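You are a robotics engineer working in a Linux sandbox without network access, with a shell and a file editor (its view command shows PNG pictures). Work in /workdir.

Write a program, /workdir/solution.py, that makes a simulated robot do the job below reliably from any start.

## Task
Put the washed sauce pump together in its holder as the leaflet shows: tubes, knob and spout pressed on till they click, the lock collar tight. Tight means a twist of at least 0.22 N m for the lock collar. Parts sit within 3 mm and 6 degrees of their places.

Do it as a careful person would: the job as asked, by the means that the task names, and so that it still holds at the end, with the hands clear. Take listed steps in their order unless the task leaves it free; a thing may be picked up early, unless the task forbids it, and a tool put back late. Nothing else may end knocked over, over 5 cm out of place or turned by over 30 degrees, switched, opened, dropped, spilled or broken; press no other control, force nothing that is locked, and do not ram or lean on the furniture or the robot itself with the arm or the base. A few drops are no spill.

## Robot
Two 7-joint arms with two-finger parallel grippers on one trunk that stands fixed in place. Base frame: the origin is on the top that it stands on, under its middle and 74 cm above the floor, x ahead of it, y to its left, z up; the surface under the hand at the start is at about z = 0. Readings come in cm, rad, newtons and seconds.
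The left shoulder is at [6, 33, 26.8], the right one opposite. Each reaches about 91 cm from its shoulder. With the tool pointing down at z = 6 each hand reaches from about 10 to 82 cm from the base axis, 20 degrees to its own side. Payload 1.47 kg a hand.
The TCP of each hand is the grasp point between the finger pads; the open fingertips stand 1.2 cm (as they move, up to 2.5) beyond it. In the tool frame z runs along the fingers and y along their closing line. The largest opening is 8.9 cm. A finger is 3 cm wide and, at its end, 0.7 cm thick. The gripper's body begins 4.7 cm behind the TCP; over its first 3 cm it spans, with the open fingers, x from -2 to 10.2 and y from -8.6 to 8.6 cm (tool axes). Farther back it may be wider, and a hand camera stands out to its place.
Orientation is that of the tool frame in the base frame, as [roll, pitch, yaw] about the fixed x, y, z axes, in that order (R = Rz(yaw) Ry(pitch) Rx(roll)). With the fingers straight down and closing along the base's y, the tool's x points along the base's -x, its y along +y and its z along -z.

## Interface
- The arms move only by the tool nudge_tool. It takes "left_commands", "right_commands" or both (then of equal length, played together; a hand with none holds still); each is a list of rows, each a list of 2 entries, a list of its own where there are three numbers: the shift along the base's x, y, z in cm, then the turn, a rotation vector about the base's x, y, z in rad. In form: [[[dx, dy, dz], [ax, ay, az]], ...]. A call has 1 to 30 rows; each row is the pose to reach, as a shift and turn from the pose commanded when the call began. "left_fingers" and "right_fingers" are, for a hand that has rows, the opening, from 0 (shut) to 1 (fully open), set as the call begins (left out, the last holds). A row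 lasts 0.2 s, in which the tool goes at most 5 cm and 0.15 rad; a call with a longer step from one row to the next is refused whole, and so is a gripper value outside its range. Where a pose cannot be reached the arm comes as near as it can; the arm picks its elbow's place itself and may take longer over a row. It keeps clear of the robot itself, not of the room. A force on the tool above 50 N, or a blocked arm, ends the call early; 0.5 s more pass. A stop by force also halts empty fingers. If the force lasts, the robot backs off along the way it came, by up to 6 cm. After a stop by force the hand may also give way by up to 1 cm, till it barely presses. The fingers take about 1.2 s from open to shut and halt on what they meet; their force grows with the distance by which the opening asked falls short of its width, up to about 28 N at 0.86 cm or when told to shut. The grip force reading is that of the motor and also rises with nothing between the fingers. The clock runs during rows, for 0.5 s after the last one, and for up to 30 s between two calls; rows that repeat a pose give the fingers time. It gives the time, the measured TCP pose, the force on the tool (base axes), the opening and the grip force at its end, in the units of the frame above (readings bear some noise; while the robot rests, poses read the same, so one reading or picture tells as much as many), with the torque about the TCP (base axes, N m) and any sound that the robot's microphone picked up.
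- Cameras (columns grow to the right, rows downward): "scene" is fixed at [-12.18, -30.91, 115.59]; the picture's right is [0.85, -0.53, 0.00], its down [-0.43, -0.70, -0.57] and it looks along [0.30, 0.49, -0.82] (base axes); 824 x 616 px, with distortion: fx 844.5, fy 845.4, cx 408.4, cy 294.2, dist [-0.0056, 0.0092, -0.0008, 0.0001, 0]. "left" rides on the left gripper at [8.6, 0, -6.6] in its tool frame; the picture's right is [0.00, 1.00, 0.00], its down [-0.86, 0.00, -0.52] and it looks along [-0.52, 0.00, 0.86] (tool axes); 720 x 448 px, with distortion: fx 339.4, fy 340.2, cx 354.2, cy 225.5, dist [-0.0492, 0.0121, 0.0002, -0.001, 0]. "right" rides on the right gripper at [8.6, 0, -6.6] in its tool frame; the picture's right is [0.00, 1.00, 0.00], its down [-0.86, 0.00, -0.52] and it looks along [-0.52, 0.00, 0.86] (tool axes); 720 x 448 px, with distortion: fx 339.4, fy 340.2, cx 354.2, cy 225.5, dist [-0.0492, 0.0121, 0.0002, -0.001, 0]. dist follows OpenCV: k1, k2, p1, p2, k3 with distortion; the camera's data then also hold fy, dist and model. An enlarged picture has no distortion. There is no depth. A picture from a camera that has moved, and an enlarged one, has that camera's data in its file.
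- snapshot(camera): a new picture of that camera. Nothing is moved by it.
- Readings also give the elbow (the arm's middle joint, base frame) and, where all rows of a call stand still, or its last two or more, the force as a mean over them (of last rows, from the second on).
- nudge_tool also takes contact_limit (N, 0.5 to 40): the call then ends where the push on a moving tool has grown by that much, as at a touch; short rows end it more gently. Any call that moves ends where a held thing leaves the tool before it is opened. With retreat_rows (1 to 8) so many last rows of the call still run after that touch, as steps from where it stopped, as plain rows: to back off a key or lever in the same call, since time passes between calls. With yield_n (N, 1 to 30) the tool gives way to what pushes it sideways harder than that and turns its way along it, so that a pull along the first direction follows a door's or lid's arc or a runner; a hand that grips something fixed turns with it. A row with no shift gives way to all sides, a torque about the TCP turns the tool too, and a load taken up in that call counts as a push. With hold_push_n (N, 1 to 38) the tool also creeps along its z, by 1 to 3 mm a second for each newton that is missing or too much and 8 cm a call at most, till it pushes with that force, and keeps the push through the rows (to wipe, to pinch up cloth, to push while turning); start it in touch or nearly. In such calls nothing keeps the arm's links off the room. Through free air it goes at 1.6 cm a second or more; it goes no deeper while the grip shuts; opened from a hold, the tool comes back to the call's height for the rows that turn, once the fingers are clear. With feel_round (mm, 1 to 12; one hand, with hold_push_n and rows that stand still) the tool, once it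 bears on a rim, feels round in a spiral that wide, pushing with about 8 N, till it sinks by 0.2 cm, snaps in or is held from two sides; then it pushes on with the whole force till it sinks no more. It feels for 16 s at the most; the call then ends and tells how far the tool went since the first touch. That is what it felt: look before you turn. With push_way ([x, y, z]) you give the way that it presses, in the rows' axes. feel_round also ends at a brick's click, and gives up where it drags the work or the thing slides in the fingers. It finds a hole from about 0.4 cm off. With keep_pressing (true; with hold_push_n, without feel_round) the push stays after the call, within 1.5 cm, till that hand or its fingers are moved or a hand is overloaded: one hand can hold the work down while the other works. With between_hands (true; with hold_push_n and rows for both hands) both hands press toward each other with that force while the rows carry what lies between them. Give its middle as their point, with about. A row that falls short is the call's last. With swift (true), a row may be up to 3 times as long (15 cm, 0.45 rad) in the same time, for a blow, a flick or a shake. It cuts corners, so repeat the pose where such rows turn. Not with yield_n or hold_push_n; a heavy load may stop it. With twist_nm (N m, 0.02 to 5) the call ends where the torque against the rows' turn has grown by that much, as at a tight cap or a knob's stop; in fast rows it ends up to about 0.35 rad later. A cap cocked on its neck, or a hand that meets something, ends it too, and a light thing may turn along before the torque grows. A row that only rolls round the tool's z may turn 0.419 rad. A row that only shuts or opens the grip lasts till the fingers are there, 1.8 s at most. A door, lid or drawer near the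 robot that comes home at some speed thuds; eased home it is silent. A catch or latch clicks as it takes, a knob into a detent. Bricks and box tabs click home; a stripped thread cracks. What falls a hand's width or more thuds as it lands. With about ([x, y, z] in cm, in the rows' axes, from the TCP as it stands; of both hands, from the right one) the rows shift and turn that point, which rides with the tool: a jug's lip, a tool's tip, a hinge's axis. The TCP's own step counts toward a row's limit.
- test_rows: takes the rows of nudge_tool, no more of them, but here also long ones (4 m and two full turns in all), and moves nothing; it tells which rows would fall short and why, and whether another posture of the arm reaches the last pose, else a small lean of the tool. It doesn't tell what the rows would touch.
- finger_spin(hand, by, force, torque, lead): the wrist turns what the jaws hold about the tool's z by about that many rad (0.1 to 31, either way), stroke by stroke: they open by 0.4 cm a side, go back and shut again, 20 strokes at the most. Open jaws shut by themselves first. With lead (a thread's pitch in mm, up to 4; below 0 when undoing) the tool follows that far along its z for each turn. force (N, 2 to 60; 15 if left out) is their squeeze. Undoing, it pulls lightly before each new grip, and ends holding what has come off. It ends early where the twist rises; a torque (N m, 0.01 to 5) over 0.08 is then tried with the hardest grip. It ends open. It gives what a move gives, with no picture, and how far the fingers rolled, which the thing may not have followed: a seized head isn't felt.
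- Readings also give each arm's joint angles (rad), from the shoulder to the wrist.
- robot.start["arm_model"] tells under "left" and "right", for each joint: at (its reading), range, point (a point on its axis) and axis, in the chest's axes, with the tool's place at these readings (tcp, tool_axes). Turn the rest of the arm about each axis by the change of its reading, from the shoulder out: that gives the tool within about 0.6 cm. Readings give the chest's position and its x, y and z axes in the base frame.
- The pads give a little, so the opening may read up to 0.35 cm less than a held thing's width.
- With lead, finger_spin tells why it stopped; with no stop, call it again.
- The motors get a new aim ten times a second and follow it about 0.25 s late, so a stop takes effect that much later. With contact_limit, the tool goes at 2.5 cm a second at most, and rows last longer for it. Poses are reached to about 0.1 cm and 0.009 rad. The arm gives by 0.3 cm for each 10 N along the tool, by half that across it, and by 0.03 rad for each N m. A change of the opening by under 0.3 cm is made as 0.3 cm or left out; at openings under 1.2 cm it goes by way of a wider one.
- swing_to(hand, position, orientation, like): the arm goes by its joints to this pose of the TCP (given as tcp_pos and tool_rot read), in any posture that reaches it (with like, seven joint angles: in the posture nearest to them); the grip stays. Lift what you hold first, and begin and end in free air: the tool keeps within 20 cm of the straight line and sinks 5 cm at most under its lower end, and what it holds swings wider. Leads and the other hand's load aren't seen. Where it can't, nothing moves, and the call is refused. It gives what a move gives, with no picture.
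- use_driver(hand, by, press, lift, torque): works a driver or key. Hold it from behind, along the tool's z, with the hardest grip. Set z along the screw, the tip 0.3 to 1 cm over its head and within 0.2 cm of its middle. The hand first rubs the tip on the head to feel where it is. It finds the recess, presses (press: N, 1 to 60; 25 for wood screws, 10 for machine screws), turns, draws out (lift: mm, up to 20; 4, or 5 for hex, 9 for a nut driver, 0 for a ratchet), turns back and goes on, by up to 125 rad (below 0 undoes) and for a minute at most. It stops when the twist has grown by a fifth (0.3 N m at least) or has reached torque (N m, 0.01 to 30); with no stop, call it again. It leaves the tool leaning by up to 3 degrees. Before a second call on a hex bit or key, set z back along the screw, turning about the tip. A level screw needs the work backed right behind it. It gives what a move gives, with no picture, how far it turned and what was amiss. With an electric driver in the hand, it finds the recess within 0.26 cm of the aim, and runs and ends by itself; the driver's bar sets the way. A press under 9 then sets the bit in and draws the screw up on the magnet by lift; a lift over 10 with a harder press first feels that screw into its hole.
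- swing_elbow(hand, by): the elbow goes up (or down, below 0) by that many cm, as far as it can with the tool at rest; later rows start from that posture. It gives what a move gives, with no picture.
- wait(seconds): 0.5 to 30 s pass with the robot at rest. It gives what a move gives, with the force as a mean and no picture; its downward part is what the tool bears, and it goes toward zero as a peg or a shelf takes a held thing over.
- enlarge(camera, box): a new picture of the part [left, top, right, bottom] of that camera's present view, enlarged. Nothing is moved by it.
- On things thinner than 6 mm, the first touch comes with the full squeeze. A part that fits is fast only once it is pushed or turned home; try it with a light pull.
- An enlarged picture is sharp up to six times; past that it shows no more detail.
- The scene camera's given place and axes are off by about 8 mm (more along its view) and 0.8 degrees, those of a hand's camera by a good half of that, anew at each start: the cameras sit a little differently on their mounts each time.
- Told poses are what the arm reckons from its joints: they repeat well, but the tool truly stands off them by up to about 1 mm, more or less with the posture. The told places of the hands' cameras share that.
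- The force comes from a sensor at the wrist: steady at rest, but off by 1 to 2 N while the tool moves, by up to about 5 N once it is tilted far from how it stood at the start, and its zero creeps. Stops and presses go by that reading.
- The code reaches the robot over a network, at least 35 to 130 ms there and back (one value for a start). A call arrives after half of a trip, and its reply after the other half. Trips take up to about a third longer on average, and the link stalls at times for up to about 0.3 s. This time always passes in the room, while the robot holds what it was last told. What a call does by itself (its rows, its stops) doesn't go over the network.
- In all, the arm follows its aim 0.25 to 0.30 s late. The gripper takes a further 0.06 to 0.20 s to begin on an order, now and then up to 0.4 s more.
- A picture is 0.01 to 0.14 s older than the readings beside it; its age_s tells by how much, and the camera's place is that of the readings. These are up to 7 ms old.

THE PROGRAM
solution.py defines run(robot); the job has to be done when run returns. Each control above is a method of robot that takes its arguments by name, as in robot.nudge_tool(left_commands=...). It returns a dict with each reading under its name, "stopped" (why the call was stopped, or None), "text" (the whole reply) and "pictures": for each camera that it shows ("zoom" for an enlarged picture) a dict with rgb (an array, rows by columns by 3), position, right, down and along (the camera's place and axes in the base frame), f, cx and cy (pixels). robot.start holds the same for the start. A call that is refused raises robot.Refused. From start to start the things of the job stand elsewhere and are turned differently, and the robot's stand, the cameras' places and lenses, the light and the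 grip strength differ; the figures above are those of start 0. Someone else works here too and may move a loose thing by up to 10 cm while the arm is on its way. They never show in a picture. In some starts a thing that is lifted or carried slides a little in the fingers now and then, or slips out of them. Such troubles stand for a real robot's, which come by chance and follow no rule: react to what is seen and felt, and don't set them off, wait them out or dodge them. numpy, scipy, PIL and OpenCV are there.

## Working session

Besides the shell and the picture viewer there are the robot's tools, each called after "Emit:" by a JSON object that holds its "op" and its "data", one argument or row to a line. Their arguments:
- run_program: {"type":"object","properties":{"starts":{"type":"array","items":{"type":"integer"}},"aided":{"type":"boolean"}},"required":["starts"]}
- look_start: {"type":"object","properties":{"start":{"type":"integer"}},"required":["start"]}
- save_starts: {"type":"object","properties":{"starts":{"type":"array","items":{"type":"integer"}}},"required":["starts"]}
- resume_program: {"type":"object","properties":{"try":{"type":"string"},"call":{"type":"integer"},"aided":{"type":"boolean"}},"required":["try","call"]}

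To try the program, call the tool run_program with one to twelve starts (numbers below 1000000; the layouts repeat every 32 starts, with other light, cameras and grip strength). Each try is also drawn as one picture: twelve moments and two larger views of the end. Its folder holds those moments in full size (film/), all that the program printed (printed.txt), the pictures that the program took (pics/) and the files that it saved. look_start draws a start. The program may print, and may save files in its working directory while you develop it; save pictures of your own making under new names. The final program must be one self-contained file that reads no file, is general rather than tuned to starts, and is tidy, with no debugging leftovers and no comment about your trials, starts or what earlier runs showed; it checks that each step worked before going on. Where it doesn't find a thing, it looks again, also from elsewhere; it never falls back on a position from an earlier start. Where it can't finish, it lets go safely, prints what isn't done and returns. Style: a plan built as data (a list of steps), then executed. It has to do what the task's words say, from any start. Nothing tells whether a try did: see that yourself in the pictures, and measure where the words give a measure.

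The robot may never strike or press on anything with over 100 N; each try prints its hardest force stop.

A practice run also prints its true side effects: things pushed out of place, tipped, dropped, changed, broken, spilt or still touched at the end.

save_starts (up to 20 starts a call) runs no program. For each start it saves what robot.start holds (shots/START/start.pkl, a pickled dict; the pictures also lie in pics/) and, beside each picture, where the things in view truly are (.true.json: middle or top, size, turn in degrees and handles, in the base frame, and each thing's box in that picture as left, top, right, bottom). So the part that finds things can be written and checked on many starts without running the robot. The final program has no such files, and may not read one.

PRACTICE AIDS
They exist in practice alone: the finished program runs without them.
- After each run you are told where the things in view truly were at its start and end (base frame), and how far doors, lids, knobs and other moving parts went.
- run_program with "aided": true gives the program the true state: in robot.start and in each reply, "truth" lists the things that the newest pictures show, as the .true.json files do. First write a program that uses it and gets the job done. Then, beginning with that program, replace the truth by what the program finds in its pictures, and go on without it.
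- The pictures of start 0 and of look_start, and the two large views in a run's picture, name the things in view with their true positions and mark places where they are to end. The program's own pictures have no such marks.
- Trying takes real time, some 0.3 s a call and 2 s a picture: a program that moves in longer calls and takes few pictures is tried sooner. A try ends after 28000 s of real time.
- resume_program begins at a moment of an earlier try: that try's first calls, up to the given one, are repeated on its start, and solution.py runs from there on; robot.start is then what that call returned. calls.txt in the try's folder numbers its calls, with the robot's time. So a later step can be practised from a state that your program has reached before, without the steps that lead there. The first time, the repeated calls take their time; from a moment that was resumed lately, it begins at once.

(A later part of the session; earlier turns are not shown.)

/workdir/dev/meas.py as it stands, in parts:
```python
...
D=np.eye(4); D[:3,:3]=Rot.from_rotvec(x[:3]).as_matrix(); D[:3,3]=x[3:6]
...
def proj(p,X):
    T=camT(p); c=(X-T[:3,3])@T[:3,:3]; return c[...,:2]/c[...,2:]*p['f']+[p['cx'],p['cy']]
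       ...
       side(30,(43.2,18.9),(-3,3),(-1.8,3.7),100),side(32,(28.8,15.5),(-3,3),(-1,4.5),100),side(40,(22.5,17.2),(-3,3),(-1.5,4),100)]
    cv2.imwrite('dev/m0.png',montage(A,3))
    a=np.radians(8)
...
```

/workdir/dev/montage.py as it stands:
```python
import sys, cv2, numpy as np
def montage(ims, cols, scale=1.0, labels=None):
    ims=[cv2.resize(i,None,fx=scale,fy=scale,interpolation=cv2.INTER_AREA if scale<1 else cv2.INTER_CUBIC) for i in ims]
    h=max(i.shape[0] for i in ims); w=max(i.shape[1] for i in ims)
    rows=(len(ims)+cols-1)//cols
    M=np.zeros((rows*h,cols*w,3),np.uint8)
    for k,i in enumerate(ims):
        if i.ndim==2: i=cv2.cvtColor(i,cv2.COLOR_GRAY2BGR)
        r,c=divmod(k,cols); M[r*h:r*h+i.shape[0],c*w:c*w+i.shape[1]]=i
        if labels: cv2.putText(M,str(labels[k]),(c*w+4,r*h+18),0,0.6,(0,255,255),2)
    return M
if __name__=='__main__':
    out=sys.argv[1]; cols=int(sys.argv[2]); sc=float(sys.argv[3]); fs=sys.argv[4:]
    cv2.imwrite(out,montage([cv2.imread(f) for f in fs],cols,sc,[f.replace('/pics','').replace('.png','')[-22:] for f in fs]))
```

Emit:
{"op": "run_program", "data": {
  "starts": [5,26,30]
}}

```text
start 5: the program ran to its end; ended at 24 s after 27 calls; force stops 0; side effects: none; picture: runs/010_start5/film.png
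truly, at the start (base frame, cm): valve ball middle [57.5, 28.6, 0.7], turned 130.0 degrees; valve ball middle [11.5, -4.2, 0.7], turned -114.0 degrees; return spring middle [36.7, 10.1, 1.2], turned -177.0 degrees; plunger middle [32.2, 19.1, 5.8], turned -123.0 degrees; pump cover middle [46.4, 6.3, 1.6], turned -104.0 degrees; portion ring middle [13.3, -27.3, 0.6], turned -15.0 degrees; portion ring middle [45.8, -11.6, 0.6], turned 9.0 degrees; pump barrel middle [16.1, 22.9, 2.1], turned -153.0 degrees; outlet tube middle [44.5, 17.5, 6.8], turned -90.0 degrees; lock collar middle [14.0, -9.9, 0.9], turned -128.0 degrees; red knob middle [25.6, -13.5, 1.5], turned -171.0 degrees; swivel spout middle [36.4, -18.8, 1.6], turned -124.0 degrees; valve foot middle [30.0, 1.5, 2.3], turned -90.0 degrees; sauce pump leaflet middle [61.4, 1.5, 13.3], turned -90.0 degrees; brass rinse nozzle middle [40.0, -41.5, 1.8], turned -90.0 degrees
truly, at the end (base frame, cm): valve ball middle [11.5, -4.2, 0.7], turned -114.0 degrees; return spring middle [36.7, 10.1, 1.2], turned -177.0 degrees; plunger middle [32.2, 19.1, 5.8], turned -123.0 degrees; pump cover middle [46.4, 6.3, 1.6], turned -104.0 degrees; portion ring middle [13.3, -27.3, 0.6], turned -15.0 degrees; portion ring middle [45.8, -11.6, 0.6], turned 9.0 degrees; pump barrel middle [16.1, 22.9, 2.1], turned -153.0 degrees; outlet tube middle [44.5, 17.5, 6.8], turned -90.0 degrees; lock collar middle [14.0, -9.9, 0.9], turned -128.0 degrees; red knob middle [25.6, -13.5, 1.5], turned -171.0 degrees; swivel spout middle [36.4, -18.8, 1.6], turned -124.0 degrees; valve foot middle [30.0, 1.5, 2.3], turned -90.0 degrees; blue drive jet middle [25.0, -41.5, 1.8], turned -90.0 degrees; brass rinse nozzle middle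 [30.0, -41.5, 1.8], turned -90.0 degrees; sauce pump leaflet middle [61.4, 1.5, 13.3], turned -90.0 degrees; grey wash jet middle [35.0, -41.5, 1.8], turned -90.0 degrees
refused it found no way there; nothing moved
refused it found no way there; nothing moved
refused it found no way there; nothing moved
refused it found no way there; nothing moved

start 26: the program ran to its end; ended at 24 s after 27 calls; force stops 0; side effects: none; picture: runs/010_start26/film.png
truly, at the start (base frame, cm): valve ball middle [29.9, 18.3, 1.5], turned -77.0 degrees; valve ball middle [39.9, 22.4, 1.5], turned -44.0 degrees; return spring middle [33.9, 22.8, 3.1], turned 101.0 degrees; plunger middle [12.9, -3.0, 5.0], turned -61.0 degrees; pump cover middle [41.7, 7.8, 1.3], turned -169.0 degrees; portion ring middle [22.6, 7.9, 0.6], turned -57.0 degrees; portion ring middle [24.8, -18.2, 0.6], turned -82.0 degrees; pump barrel middle [15.4, 12.2, 2.1], turned -155.0 degrees; outlet tube middle [44.5, 17.5, 6.8], turned -90.0 degrees; lock collar middle [23.8, -29.1, 0.9], turned -77.0 degrees; red knob middle [35.1, -24.5, 1.5], turned -17.0 degrees; swivel spout middle [34.5, -15.2, 1.6], turned -70.0 degrees; sauce pump leaflet middle [61.4, 1.5, 13.3], turned -90.0 degrees; valve foot middle [30.0, 1.5, 2.3], turned -90.0 degrees; brass rinse nozzle middle [40.0, -41.5, 1.8], turned -90.0 degrees; grey wash jet middle [35.0, -41.5, 1.8], turned -90.0 degrees
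truly, at the end (base frame, cm): valve ball middle [29.9, 18.3, 1.5], turned -77.0 degrees; valve ball middle [39.9, 22.4, 1.5], turned -44.0 degrees; return spring middle [33.9, 22.8, 3.1], turned 101.0 degrees; plunger middle [12.9, -3.0, 5.0], turned -61.0 degrees; pump cover middle [41.7, 7.8, 1.3], turned -169.0 degrees; portion ring middle [22.6, 7.9, 0.6], turned -57.0 degrees; portion ring middle [24.8, -18.2, 0.6], turned -82.0 degrees; pump barrel middle [15.4, 12.2, 2.1], turned -155.0 degrees; outlet tube middle [44.5, 17.5, 6.8], turned -90.0 degrees; lock collar middle [23.8, -29.1, 0.9], turned -77.0 degrees; red knob middle [35.1, -24.5, 1.5], turned -17.0 degrees; swivel spout middle [34.5, -15.2, 1.6], turned -70.0 degrees; valve foot middle [30.0, 1.5, 2.3], turned -90.0 degrees; blue drive jet middle [25.0, -41.5, 1.8], turned -90.0 degrees; brass rinse nozzle middle [30.0, -41.5, 1.8], turned -90.0 degrees; sauce pump leaflet middle [61.4, 1.5, 13.3], turned -90.0 degrees
refused it found no way there; nothing moved
refused it found no way there; nothing moved
refused it found no way there; nothing moved
refused it found no way there; nothing moved

start 30: the program ran to its end; ended at 25 s after 27 calls; force stops 0; side effects: none; picture: runs/010_start30/film.png
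truly, at the start (base frame, cm): valve ball middle [31.5, 20.4, 1.5], turned 144.0 degrees; valve ball middle [28.4, 16.7, 1.5], turned 80.0 degrees; return spring middle [30.9, 28.1, 3.1], turned -98.0 degrees; plunger middle [24.1, 14.7, 5.8], turned -100.0 degrees; pump cover middle [16.2, 7.1, 0.4], turned 14.0 degrees; portion ring middle [38.2, 3.1, 0.6], turned 52.0 degrees; portion ring middle [13.7, -21.2, 0.6], turned -173.0 degrees; pump barrel middle [24.2, 25.8, 2.8], turned 69.0 degrees; outlet tube middle [44.5, 17.5, 6.8], turned -90.0 degrees; lock collar middle [18.0, -9.6, 0.9], turned 95.0 degrees; red knob middle [39.0, -22.8, 1.5], turned -139.0 degrees; swivel spout middle [41.0, -9.1, 1.6], turned -142.0 degrees; sauce pump leaflet middle [60.3, 1.7, 13.3], turned -90.0 degrees; valve foot middle [30.0, 1.5, 2.3], turned -90.0 degrees; grey wash jet middle [45.0, -41.5, 1.8], turned -90.0 degrees; brass rinse nozzle middle [40.0, -41.5, 1.8], turned -90.0 degrees
truly, at the end (base frame, cm): valve ball middle [31.5, 20.4, 1.5], turned 144.0 degrees; valve ball middle [28.4, 16.7, 1.5], turned 80.0 degrees; return spring middle [30.9, 28.1, 3.1], turned -98.0 degrees; plunger middle [24.1, 14.7, 5.8], turned -100.0 degrees; pump cover middle [16.2, 7.1, 0.4], turned 14.0 degrees; portion ring middle [38.2, 3.1, 0.6], turned 52.0 degrees; portion ring middle [13.7, -21.2, 0.6], turned -173.0 degrees; pump barrel middle [24.2, 25.8, 2.8], turned 69.0 degrees; outlet tube middle [44.5, 17.5, 6.8], turned -90.0 degrees; lock collar middle [18.0, -9.6, 0.9], turned 95.0 degrees; red knob middle [39.0, -22.8, 1.5], turned -139.0 degrees; swivel spout middle [41.0, -9.1, 1.6], turned -142.0 degrees; valve foot middle [30.0, 1.5, 2.3], turned -90.0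 degrees; sauce pump leaflet middle [60.3, 1.7, 13.3], turned -90.0 degrees; blue drive jet middle [25.0, -41.5, 1.8], turned -90.0 degrees; brass rinse nozzle middle [30.0, -41.5, 1.8], turned -90.0 degrees
refused it found no way there; nothing moved
refused it found no way there; nothing moved
refused it found no way there; nothing moved
refused it found no way there; nothing moved
```

```bash
cd /workdir; ls -d runs/* | tail -3; for R in $(ls -d runs/* | tail -3); do ls -l --time-style=full-iso $R/solution.py $R/calls.txt; cat $R/printed.txt; done
```

```text
runs/010_start26
runs/010_start30
runs/010_start5
-rw-r--r-- 1 agent agent  391 1970-01-01 00:00:00.000000000 +0000 runs/010_start26/calls.txt
-rw-r--r-- 1 agent agent 6561 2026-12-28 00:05:45.217110322 +0000 runs/010_start26/solution.py
refused it found no way there; nothing moved
refused it found no way there; nothing moved
refused it found no way there; nothing moved
refused it found no way there; nothing moved
-rw-r--r-- 1 agent agent  391 1970-01-01 00:00:00.000000000 +0000 runs/010_start30/calls.txt
-rw-r--r-- 1 agent agent 6561 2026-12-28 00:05:44.176784132 +0000 runs/010_start30/solution.py
refused it found no way there; nothing moved
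refused it found no way there; nothing moved
refused it found no way there; nothing moved
refused it found no way there; nothing moved
-rw-r--r-- 1 agent agent  391 1970-01-01 00:00:00.000000000 +0000 runs/010_start5/calls.txt
-rw-r--r-- 1 agent agent 6561 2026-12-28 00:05:46.949651634 +0000 runs/010_start5/solution.py
refused it found no way there; nothing moved
refused it found no way there; nothing moved
refused it found no way there; nothing moved
refused it found no way there; nothing moved
```

```bash
cd /workdir; cat > dev/meas2.py <<'EOF'
import sys; sys.path.insert(0,'dev')
import meas, pickle, numpy as np, cv2
from meas import *
meas.D[:]=np.eye(4)
P=meas.P; P[:]=pickle.load(open('runs/010_start26/pics.pkl','rb'))
def pl(i,o,u,v,ur,vr,s,step=1):
    p=P[i]; a=np.arange(ur[0],ur[1],1/s); b=np.arange(vr[1],vr[0],-1/s)
    X=np.array(o)+a[None,:,None]*np.array(u)+b[:,None,None]*np.array(v)
    m=proj(p,X).astype(np.float32); im=cv2.remap(p['rgb'][...,::-1].copy(),m[...,0],m[...,1],cv2.INTER_CUBIC)
    im=(255*(im/255.)**0.6).astype(np.uint8); g=im.copy()
    for k in range(int(ur[0]),int(ur[1])+1):
        if k%step: continue
        c=int(round((k-ur[0])*s)); cv2.line(g,(c,0),(c,9999),(255,255,0),1)
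        for z in (im,g): cv2.putText(z,str(k),(c+2,im.shape[0]-4),0,.4,(0,0,255),1)
    for k in range(int(vr[0]),int(vr[1])+1):
        if k%step: continue
        c=int(round((vr[1]-k)*s)); cv2.line(g,(0,c),(9999,c),(255,255,0),1)
        for z in (im,g): cv2.putText(z,str(k),(2,c-2),0,.4,(0,0,255),1)
    return cv2.addWeighted(im,.75,g,.25,0)
A=[]
L=P[0]['L']; A.append(pl(0,L[:3,3],L[:3,0],-L[:3,2],(-7,14),(-4,17),30))
for i in (2,3,4):
    L=P[i]['L']; A.append(pl(i,L[:3,3],L[:3,1],-L[:3,2],(-10,10),(-4,12),32))
L=P[1]['L']; A.append(pl(1,L[:3,3],L[:3,0],-L[:3,2],(-12,30),(-4,38),15,2))
A.append(pl(6,(0,0,0),(0.57,0.82,0),(0,0,1),(-15,15),(-4,26),21,2))
cv2.imwrite('dev/m0.png',montage(A,3))
EOF
python3 dev/meas2.py
```

```text
(no output)
```

View /workdir/dev/m0.png

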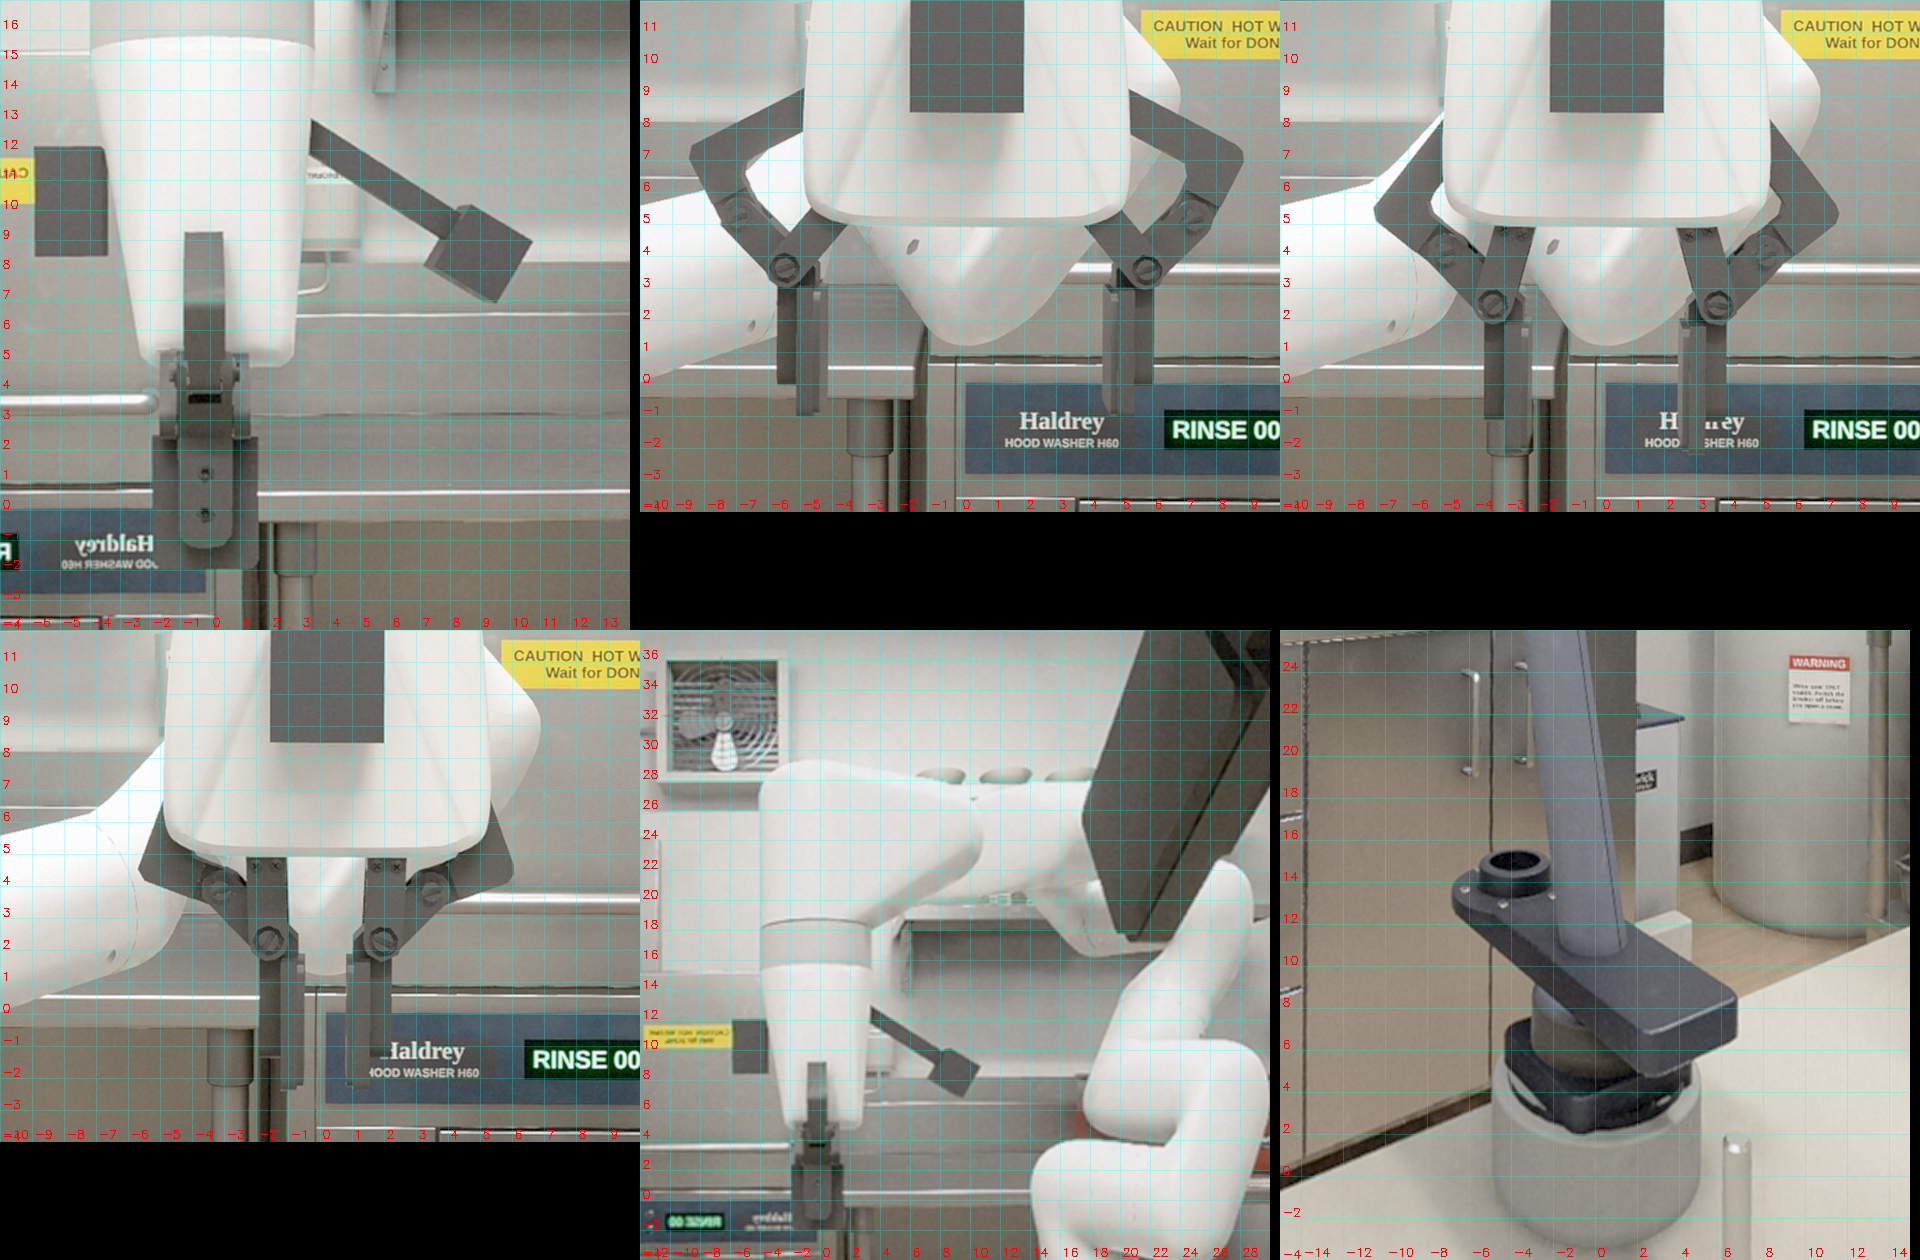

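```bash
cd /workdir && ls && ls dev runs && cat dev/base0.py && cat dev/proto.py
```

```text
dev
pics
runs
shots
solution.py
start0
dev:
ba0.pkl
ba0.py
base0.py
e1.py
e2.py
e3.py
e4.py
e5.py
m0.png
m1.png
m2.png
meas.py
meas2.py
montage.py
proto.py

runs:
003_start1
004_start0
005_start0
006_start0
007_start0
008_start0
009_start0
010_start26
010_start30
010_start5
import numpy as np, cv2, pickle, time
from scipy.spatial.transform import Rotation as Rot
np.set_printoptions(precision=3,suppress=True,linewidth=160)
def unit(v): v=np.asarray(v,float); return v/np.linalg.norm(v,axis=-1,keepdims=True)
def rotv(v): return Rot.from_rotvec(v).as_matrix()
def pose(R,p):
    T=np.eye(4); T[:3,:3]=R; T[:3,3]=p; return T
def down(yaw):
    c,s=np.cos(yaw),np.sin(yaw)
    return np.array([[c,s,0],[s,-c,0],[0,0,-1.]])
CAM=pose(np.array([[0,1,0],[-0.857,0,-0.515],[-0.515,0,0.857]]).T,[8.6,0,-6.6])
def look(target,dist,az,el):
    """tool pose with camera at azimuth az (seen from the target), elevation el; camera on top side"""
    d=np.array([np.cos(az)*np.cos(el),np.sin(az)*np.cos(el),np.sin(el)])
    z=-d; x=np.array([np.sin(az),-np.cos(az),0]); y=np.cross(z,x)
    T=pose(np.array([x,y,z]).T,np.array(target)+dist*d)@np.linalg.inv(CAM)
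    T[:3,:3]=Rot.from_matrix(T[:3,:3]).as_matrix(); return T
class Kin:
    def __init__(s,m,chest):
        s.at=np.array(m['at']); s.lo,s.hi=np.array(m['range']).T
        s.pt=np.array(m['point'])+chest; s.ax=unit(m['axis'])
        s.T0=pose(Rot.from_matrix(np.array(m['tool_axes']).T).as_matrix(),np.array(m['tcp'])+chest)
        s.K=np.array([np.cross(np.eye(3),a) for a in s.ax]); s.K2=s.K@s.K
    def fk(s,q):
        q=np.atleast_2d(q); d=q-s.at; n=len(q)
        R=np.tile(np.eye(3),(n,1,1)); t=np.zeros((n,3)); P=[];A=[]
        for j in range(7):
            p=R@s.pt[j]+t; P.append(p); A.append(R@s.ax[j])
            R=R@(np.eye(3)+np.sin(d[:,j,None,None])*s.K[j]+(1-np.cos(d[:,j,None,None]))*s.K2[j])
            t=p-R@s.pt[j]
        return R@s.T0[:3,:3],R@s.T0[:3,3]+t,np.stack(P,1),np.stack(A,1)
    def ik(s,T,q,it=40,margin=0.08):
        q=np.array(np.atleast_2d(q),float); T=np.broadcast_to(T,(len(q),4,4))
        for k in range(it):
            R,p,P,A=s.fk(q)
            e=np.concatenate([(T[:,:3,3]-p)/30,Rot.from_matrix(T[:,:3,:3]@R.transpose(0,2,1)).as_rotvec()],1)
            J=np.concatenate([np.cross(A,p[:,None]-P)/30,A],2).transpose(0,2,1)
            dq=(J.transpose(0,2,1)@np.linalg.solve(J@J.transpose(0,2,1)+1e-3*np.eye(6),e[...,None]))[...,0]
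            dq*=np.minimum(1,0.6/(np.abs(dq).max(1,keepdims=True)+1e-9))
            q=np.clip(q+dq,s.lo+margin,s.hi-margin)
        return q,np.linalg.norm(e,axis=1)<3e-3
class Bot:
    def __init__(s,robot):
        s.r=robot; s.s=dict(robot.start); s.pics=[]; s.verbose=True
        if 'arm_model' not in s.s: s.s['arm_model']=pickle.load(open('/workdir/shots/0/start.pkl','rb'))['arm_model']
        s.kin={h:Kin(s.s['arm_model'][h],np.array([0,0,26.8])) for h in ('left','right')}
    def call(s,name,**k):
        r=getattr(s.r,name)(**k); s.s.update(r); return r
    def T(s,h): return pose(Rot.from_euler('xyz',s.s[h+'_tool_rot']).as_matrix(),s.s[h+'_tcp_pos'])
    def q(s,h): return np.array(s.s[h+'_joint angles'])
    def rows(s,h,Ts,step=4,T0=None):
        T0=s.T(h) if T0 is None else T0; rows=[]; A=T0
        for B in Ts:
            rv=Rot.from_matrix(B[:3,:3]@A[:3,:3].T).as_rotvec(); dp=B[:3,3]-A[:3,3]
            n=int(max(1,np.ceil(np.linalg.norm(dp)/step),np.ceil(np.linalg.norm(rv)/0.13)))
            for k in range(1,n+1):
                rows.append([list(A[:3,3]+dp*k/n-T0[:3,3]),list(Rot.from_matrix(rotv(rv*k/n)@A[:3,:3]@T0[:3,:3].T).as_rotvec())])
            A=B
        return rows
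    def move(s,h,*Ts,w=None,step=4,**k):
        a={h+'_commands':s.rows(h,Ts,step)}
        if w is not None: a[h+'_fingers']=float(np.clip(w/8.9,0,1))
        r=s.call('nudge_tool',**a,**k); s.show(h,r); return r
    def shift(s,h,d,n=1,w=None,rv=(0,0,0),hold=0,**k):
        a={h+'_commands':[[list(np.array(d,float)*min(i,n)/n),list(np.array(rv,float)*min(i,n)/n)] for i in range(1,n+1+hold)]}
        if w is not None: a[h+'_fingers']=float(np.clip(w/8.9,0,1))
        r=s.call('nudge_tool',**a,**k); s.show(h,r); return r
    def grip(s,h,w): return s.shift(h,(0,0,0),w=w)
    def show(s,h,r):
        if s.verbose:
            known=('stopped','text','t','truth','pictures','chest position','chest axes')
            extra={k:v for k,v in r.items() if k not in known and not k.startswith(('left_','right_')) and 'joints allow' not in k and 'so far' not in k and 'stopped in' not in k}
            print(f"t{r['t']} {h} p{r[h+'_tcp_pos']} r{r[h+'_tool_rot']} F{r[h+'_force']} M{r[h+'_wrist_torque']} w{r[h+'_grip_width']} g{r[h+'_grip_force']}",(r['stopped'] or '')[:70],extra or '')
    def swing(s,h,T):
        k=s.kin[h]; rng=np.random.default_rng(0)
        q,ok=k.ik(T,np.vstack([s.q(h),rng.uniform(k.lo,k.hi,(150,7))]))
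        P=k.fk(q)[2]
        cost=0.3*np.abs(q-s.q(h)).sum(1)-P[:,3,2]/10+3*np.maximum(0,0.5-np.minimum(q-k.lo,k.hi-q)).sum(1)
        for i in [i for i in np.argsort(cost) if ok[i]][:4]:
            try:
                r=s.call('swing_to',hand=h,position=list(T[:3,3]),orientation=list(Rot.from_matrix(T[:3,:3]).as_euler('xyz')),like=list(q[i]))
                s.show(h,r); return True
            except s.r.Refused as e: print('refused',e)
        return False
    def snap(s,h,tag=''):
        p=s.call('snapshot',camera=h)['pictures'][h]; s.pics.append(dict(p,hand=h,tag=tag,T=s.T(h) if h!='scene' else None)); s.last=p; return p
    def zoom(s,h,X,size,tag=''):
        C=s.T(h)@CAM; c=C[:3,:3].T@(np.array(X)-C[:3,3]); p=s.r.start['pictures'].get(h) or s.last
        u=p['f']*c[:2]/c[2]+[p['cx'],p['cy']]; hh=p['f']*size/c[2]/2; hw=hh*1.6
        box=[int(max(0,u[0]-hw)),int(max(0,u[1]-hh)),int(min(719,u[0]+hw)),int(min(447,u[1]+hh))]
        p=s.call('enlarge',camera=h,box=box)['pictures']['zoom']; s.pics.append(dict(p,hand=h,tag=tag,T=s.T(h))); return p
    def dump(s): pickle.dump(s.pics,open('pics.pkl','wb'))
def tip(w): return 1.2+np.sqrt(5.5**2-(w/2-0.9)**2)-4.204
class P(Bot):
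    h='left'
    def truth(s,name=None,tag=''):
        s.snap(s.h,tag); t=[(x['name'],x['centre'],x['yaw'],x['tilt']) for x in s.s['truth'] if (name or tag.split()[-1]) in x['name']]
        print('   TRUTH',t); return t
    def goto(s,T,z=26):
        U=s.T(s.h); U[2,3]=max(z,U[2,3]); V=T.copy(); V[2,3]=max(z,T[2,3])
        rows=s.rows(s.h,[U,V,T])
        t=s.r.test_rows(**{s.h+'_commands':rows[-30:]})['text'] if len(rows)<=30 else 'long'
        if 'every row' in t: s.move(s.h,U,V)
        else:
            print('   ',t); s.move(s.h,U); s.swing(s.h,V)
    def fine(s,T):
        s.move(s.h,T); 
        if np.linalg.norm(s.T(s.h)[:3,3]-T[:3,3])>0.04: s.move(s.h,T)
    def pick(s,name,xy,ztip,w,yaw,top=0):
        print('== pick',name)
        G=pose(down(yaw),[*xy,ztip+tip(w)]); H=G.copy(); H[2,3]=max(G[2,3]+5,top+5)
        s.goto(H); s.move(s.h,H,w=w+2); s.truth(name,'hover '+name); pass
        s.move(s.h,G,contact_limit=6); s.grip(s.h,0); s.shift(s.h,(0,0,5),n=3); s.truth(name,'held '+name)
    def over(s,xy,ztip,w,yaw,name):
        T=pose(down(yaw),[*xy,ztip+tip(w)]); H=T.copy(); H[2,3]+=3
        s.goto(H); s.move(s.h,H); s.truth(None,'over '+name); s.zoom(s.h,H[:3,3]-[0,0,5],12,'over '+name); s.fine(T)
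    def push(s,steps,d=0.2):
        for k in range(steps):
            r=s.shift(s.h,(0,0,-d),hold=2)
            if r['stopped'] or r.get('heard') or abs(r['left_force'][2])>42: break
A=(30,33.5); B=(30,28.5); Y=-np.pi/2
```

View /workdir/start0/pics/000_scene.png

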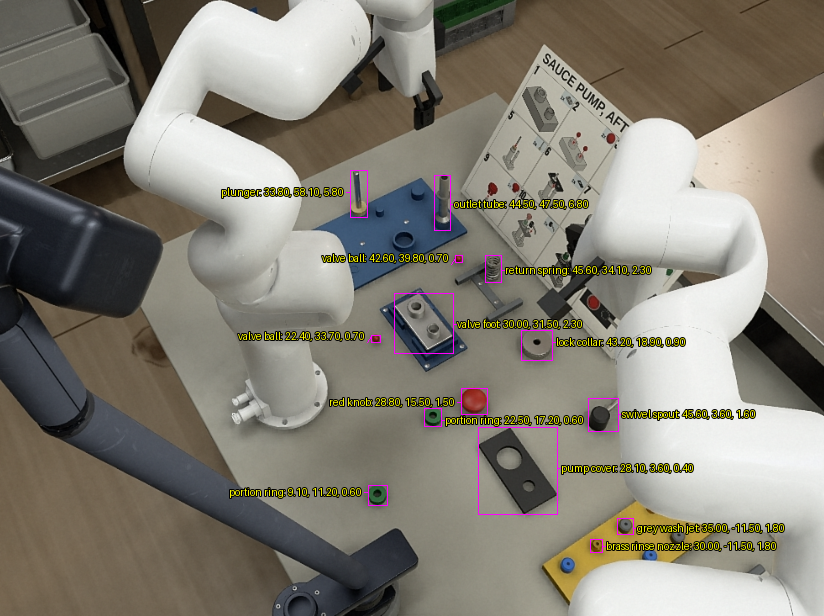

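```bash
cd /workdir && cat dev/e2.py dev/e3.py dev/e4.py; cat dev/montage.py; cat dev/ba0.py
```

```text
def run(robot):
    b=P(robot); h='left'
    b.move('right',pose(down(np.pi),(35,-25,32)))
    for xy,seat,yaw in [((42.6,39.8),A,np.pi),((22.4,33.7),B,0)]:
        b.pick('ball',xy,0.25,1.3,yaw)
        b.over(seat,4.3,1.3,Y,'ball'); b.grip(h,2.4); b.shift(h,(0,0,5),n=2); b.truth('ball','seated')
    b.pick('tube',(44.5,47.5),9.0,1.6,np.pi,12.8)
    b.over(B,4.1+0.3+8.2,1.6,Y,'tube')
    b.shift(h,(0,0,-2.5),n=10,contact_limit=5); b.truth('tube'); b.push(12); b.truth('tube')
    b.shift(h,(0,0,0.5),hold=2); b.shift(h,(0,0,0.5),hold=2);b.grip(h,4); b.shift(h,(0,0,7),n=2); b.truth('tube')
    # barrel
    a=unit([0.41,-0.91,0]); up=np.array([0,0,1.]); th=np.radians(55)
    z=-up*np.cos(th)-a*np.sin(th); x=up*np.sin(th)-a*np.cos(th)
    for cand in (np.radians(55),np.radians(0)):
        pass
    th=np.radians(10); z=-up*np.cos(th)-a*np.sin(th); x=-(up*np.sin(th)-a*np.cos(th))
    R=np.array([x,np.cross(z,x),z]).T; c=np.array([18.1,58.8,2.1]); g=c+0.8*a
    G=pose(R,g-z*(tip(3.6)-1.2)); H=G.copy(); H[2,3]+=6
    b.goto(H); b.move(h,H,w=6); b.truth('barrel'); b.move(h,G,contact_limit=6); b.grip(h,0); b.shift(h,(0,0,6),n=3); b.truth('barrel','held barrel')
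    a3=unit(a+[0,0,0.05]); Rs=rotv(unit(np.cross(a3,up))*np.arccos(a3[2]))
    z2=Rs@z; turn=np.radians(-60)-np.arctan2(z2[1],z2[0]); Rs=rotv([0,0,turn])@Rs
    Pp=pose(Rs@R,np.array([27,14+10,4.95+0.3])+[13,-12,0]+Rs@(G[:3,3]-c)); print(Pp)
    b.dump()
def run(robot):
    b=P(robot); h='left'
    Pp=pose(Rot.from_matrix(np.array([[0.111,-0.866,0.487],[-0.193,-0.5,-0.844],[0.975,0,-0.223]])).as_matrix(),[39.424,12.997,6.321])
    b.goto(Pp,30); H=Pp.copy(); H[2,3]+=2; b.move(h,H); b.truth('barrel','stand'); print(b.q(h))
    b.shift(h,(0,0,-3),n=10,contact_limit=3); b.grip(h,6); b.shift(h,-5*Pp[:3,2]+[0,0,2],n=2); t=b.truth('barrel','stood')
    b.pick('barrel',t[0][1][:2],8.0,3.6,Y,9.9)
    b.over(A,4.1+0.3+8.0,3.6,Y,'barrel')
    b.shift(h,(0,0,-2.5),n=10,contact_limit=5); b.truth('barrel')
    r=b.shift(h,(0,0,0),hold=12,hold_push_n=38); b.truth('barrel')
    if not r.get('heard'): b.push(8)
    b.shift(h,(0,0,0.5),hold=2); b.grip(h,6); b.shift(h,(0,0,7),n=2); b.truth('barrel')
    b.pick('spring',(45.6,34.1),3.5,2.5,np.pi,4.5)
    b.over(A,12.5+0.3+3.5,2.5,Y,'spring'); b.shift(h,(0,0,-3.6),n=8,contact_limit=5); b.grip(h,3.5); b.shift(h,(0,0,7),n=2); b.truth('spring','seated')
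    b.pick('plunger',(33.8,58.1),0.8+7.5,1.0,np.pi,10.8)
    b.over(A,12.5+0.3+7.5,1.0,Y,'plunger'); b.shift(h,(0,0,-6),n=10,contact_limit=3); b.truth('plunger'); b.grip(h,3); b.shift(h,(0,0,7),n=2); b.truth('plunger','seated')
    b.zoom(h,(*A,14),10,'seated')
    b.dump()
def run(robot):
    b=P(robot); h='left'; A=(30.0,33.55)
    ya=np.radians(-93); d=np.array([np.cos(ya),np.sin(ya)])
    b.pick('cover',np.array([28.1,3.6])+1.0*d,0.2,5.6,ya)
    b.over((A[0],A[1]-3),18.6+0.5,5.6,Y,'cover'); b.shift(h,(0,0,-4.2),n=6,contact_limit=4); b.truth('cover','over cover'); b.shift(h,(0,0,-5),n=10,contact_limit=4); b.truth('cover')
    b.grip(h,7); b.shift(h,(0,0,10),n=3); b.truth('cover','seated')
    b.pick('collar',(43.2,18.9),0.6,4.7,np.pi)
    b.over(A,18.6+0.9,4.7,np.pi,'collar'); b.shift(h,(0,0,-8),n=12,contact_limit=4); b.truth('collar')
    b.dump()
    r=b.call('finger_spin',hand=h,by=12,force=15,torque=0.3,lead=2.0); print(r['text']); b.truth('collar')
import sys, cv2, numpy as np
def montage(ims, cols, scale=1.0, labels=None):
    ims=[cv2.resize(i,None,fx=scale,fy=scale,interpolation=cv2.INTER_AREA if scale<1 else cv2.INTER_CUBIC) for i in ims]
    h=max(i.shape[0] for i in ims); w=max(i.shape[1] for i in ims)
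    rows=(len(ims)+cols-1)//cols
    M=np.zeros((rows*h,cols*w,3),np.uint8)
    for k,i in enumerate(ims):
        if i.ndim==2: i=cv2.cvtColor(i,cv2.COLOR_GRAY2BGR)
        r,c=divmod(k,cols); M[r*h:r*h+i.shape[0],c*w:c*w+i.shape[1]]=i
        if labels: cv2.putText(M,str(labels[k]),(c*w+4,r*h+18),0,0.6,(0,255,255),2)
    return M
if __name__=='__main__':
    out=sys.argv[1]; cols=int(sys.argv[2]); sc=float(sys.argv[3]); fs=sys.argv[4:]
    cv2.imwrite(out,montage([cv2.imread(f) for f in fs],cols,sc,[f.replace('/pics','').replace('.png','')[-22:] for f in fs]))
import pickle,cv2,sys,numpy as np
from scipy.spatial.transform import Rotation as Rot
from scipy.optimize import least_squares
np.set_printoptions(precision=4,suppress=True,linewidth=160)
P=pickle.load(open('runs/006_start0/pics.pkl','rb'))
def camT(p):
    T=np.eye(4); T[:3,:3]=Rot.from_matrix(np.array([p['right'],p['down'],p['along']]).T).as_matrix(); T[:3,3]=p['position']; return T
def K(p): return np.array([[p['f'],0,p['cx']],[0,p.get('fy',p['f']),p['cy']],[0,0,1]])
for p in P[:12:3]:
    M=np.linalg.inv(p['T'])@camT(p); print(M[:3,3],Rot.from_matrix(M[:3,:3]).as_euler('xyz',degrees=True))
V=[p for p in P if not p['tag'].endswith('z')]
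sift=cv2.SIFT_create(1500,contrastThreshold=0.02)
F=[]
for p in V:
    k,d=sift.detectAndCompute(cv2.cvtColor(p['rgb'],cv2.COLOR_RGB2GRAY),None)
    u=cv2.undistortPoints(np.array([x.pt for x in k])[:,None],K(p),np.array(p['dist']))[:,0]
    F.append((np.c_[u,np.ones(len(u))],d))
bf=cv2.BFMatcher()
M=[]
for i in range(len(V)):
  for j in range(i):
    if np.linalg.norm(V[i]['position']-V[j]['position'])<3: continue
    m=[a for a,b in bf.knnMatch(F[i][1],F[j][1],k=2) if a.distance<0.7*b.distance]
    for a in m: M.append((i,j,*F[i][0][a.queryIdx],*F[j][0][a.trainIdx]))
M=np.array(M); I=M[:,0].astype(int); J=M[:,1].astype(int); A=M[:,2:5]; B=M[:,5:8]
Ts=np.array([camT(p) for p in V])
def res(x,keep=slice(None),full=False):
    D=np.eye(4); D[:3,:3]=Rot.from_rotvec(x[:3]).as_matrix(); D[:3,3]=x[3:6]
    T=Ts@D
    if len(x)>8:
        T[:,:3,3]+=x[8:].reshape(-1,6)[:,:3]; T[:,:3,:3]=Rot.from_rotvec(x[8:].reshape(-1,6)[:,3:]).as_matrix()@T[:,:3,:3]
    s=np.array([1+x[6],1+x[7],1])
    a=np.einsum('nij,nj->ni',T[I[keep],:3,:3],A[keep]*s); b=np.einsum('nij,nj->ni',T[J[keep],:3,:3],B[keep]*s)
    a/=np.linalg.norm(a,axis=1,keepdims=True); b/=np.linalg.norm(b,axis=1,keepdims=True)
    t=T[J[keep],:3,3]-T[I[keep],:3,3]; n=np.cross(a,b); nn=np.linalg.norm(n,axis=1)
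    la=np.einsum('ni,ni->n',np.cross(t,b),n)/nn**2; lb=np.einsum('ni,ni->n',np.cross(t,a),n)/nn**2
    r=np.einsum('ni,ni->n',t,n)/nn/np.hypot(la,lb)*340
    if full: return r,la,lb,T[I[keep],:3,3]+a*la[:,None]
    return r
x=np.zeros(8); r,la,lb,X=res(x,full=True)
keep=(abs(r)<8)&(la>15)&(lb>15)&(la<70)&(lb<70); print(len(M),keep.sum(),np.median(abs(r[keep])))
for w in (1e5,1):
    o=least_squares(lambda x:np.r_[res(x,keep),x[6:8]*w],x,loss='cauchy',f_scale=0.4); print(o.x,np.degrees(o.x[:3]),np.median(abs(o.fun)))
x=np.r_[o.x,np.zeros(6*len(V))]
for w in (1,1e5):
    o=least_squares(lambda x:np.r_[res(x,keep),x[6:8]*w,(x[8:].reshape(-1,6)/[.1,.1,.1,.002,.002,.002]*0.3).ravel()],x,loss='cauchy',f_scale=0.4,max_nfev=15); print(o.x[:8],np.degrees(o.x[:3]),np.median(abs(o.fun[:keep.sum()])))
E=o.x[8:].reshape(-1,6); print(E.std(0))
for p,e in zip(V,E): print(p['tag'],e)
pickle.dump(o.x,open('dev/ba0.pkl','wb'))
```

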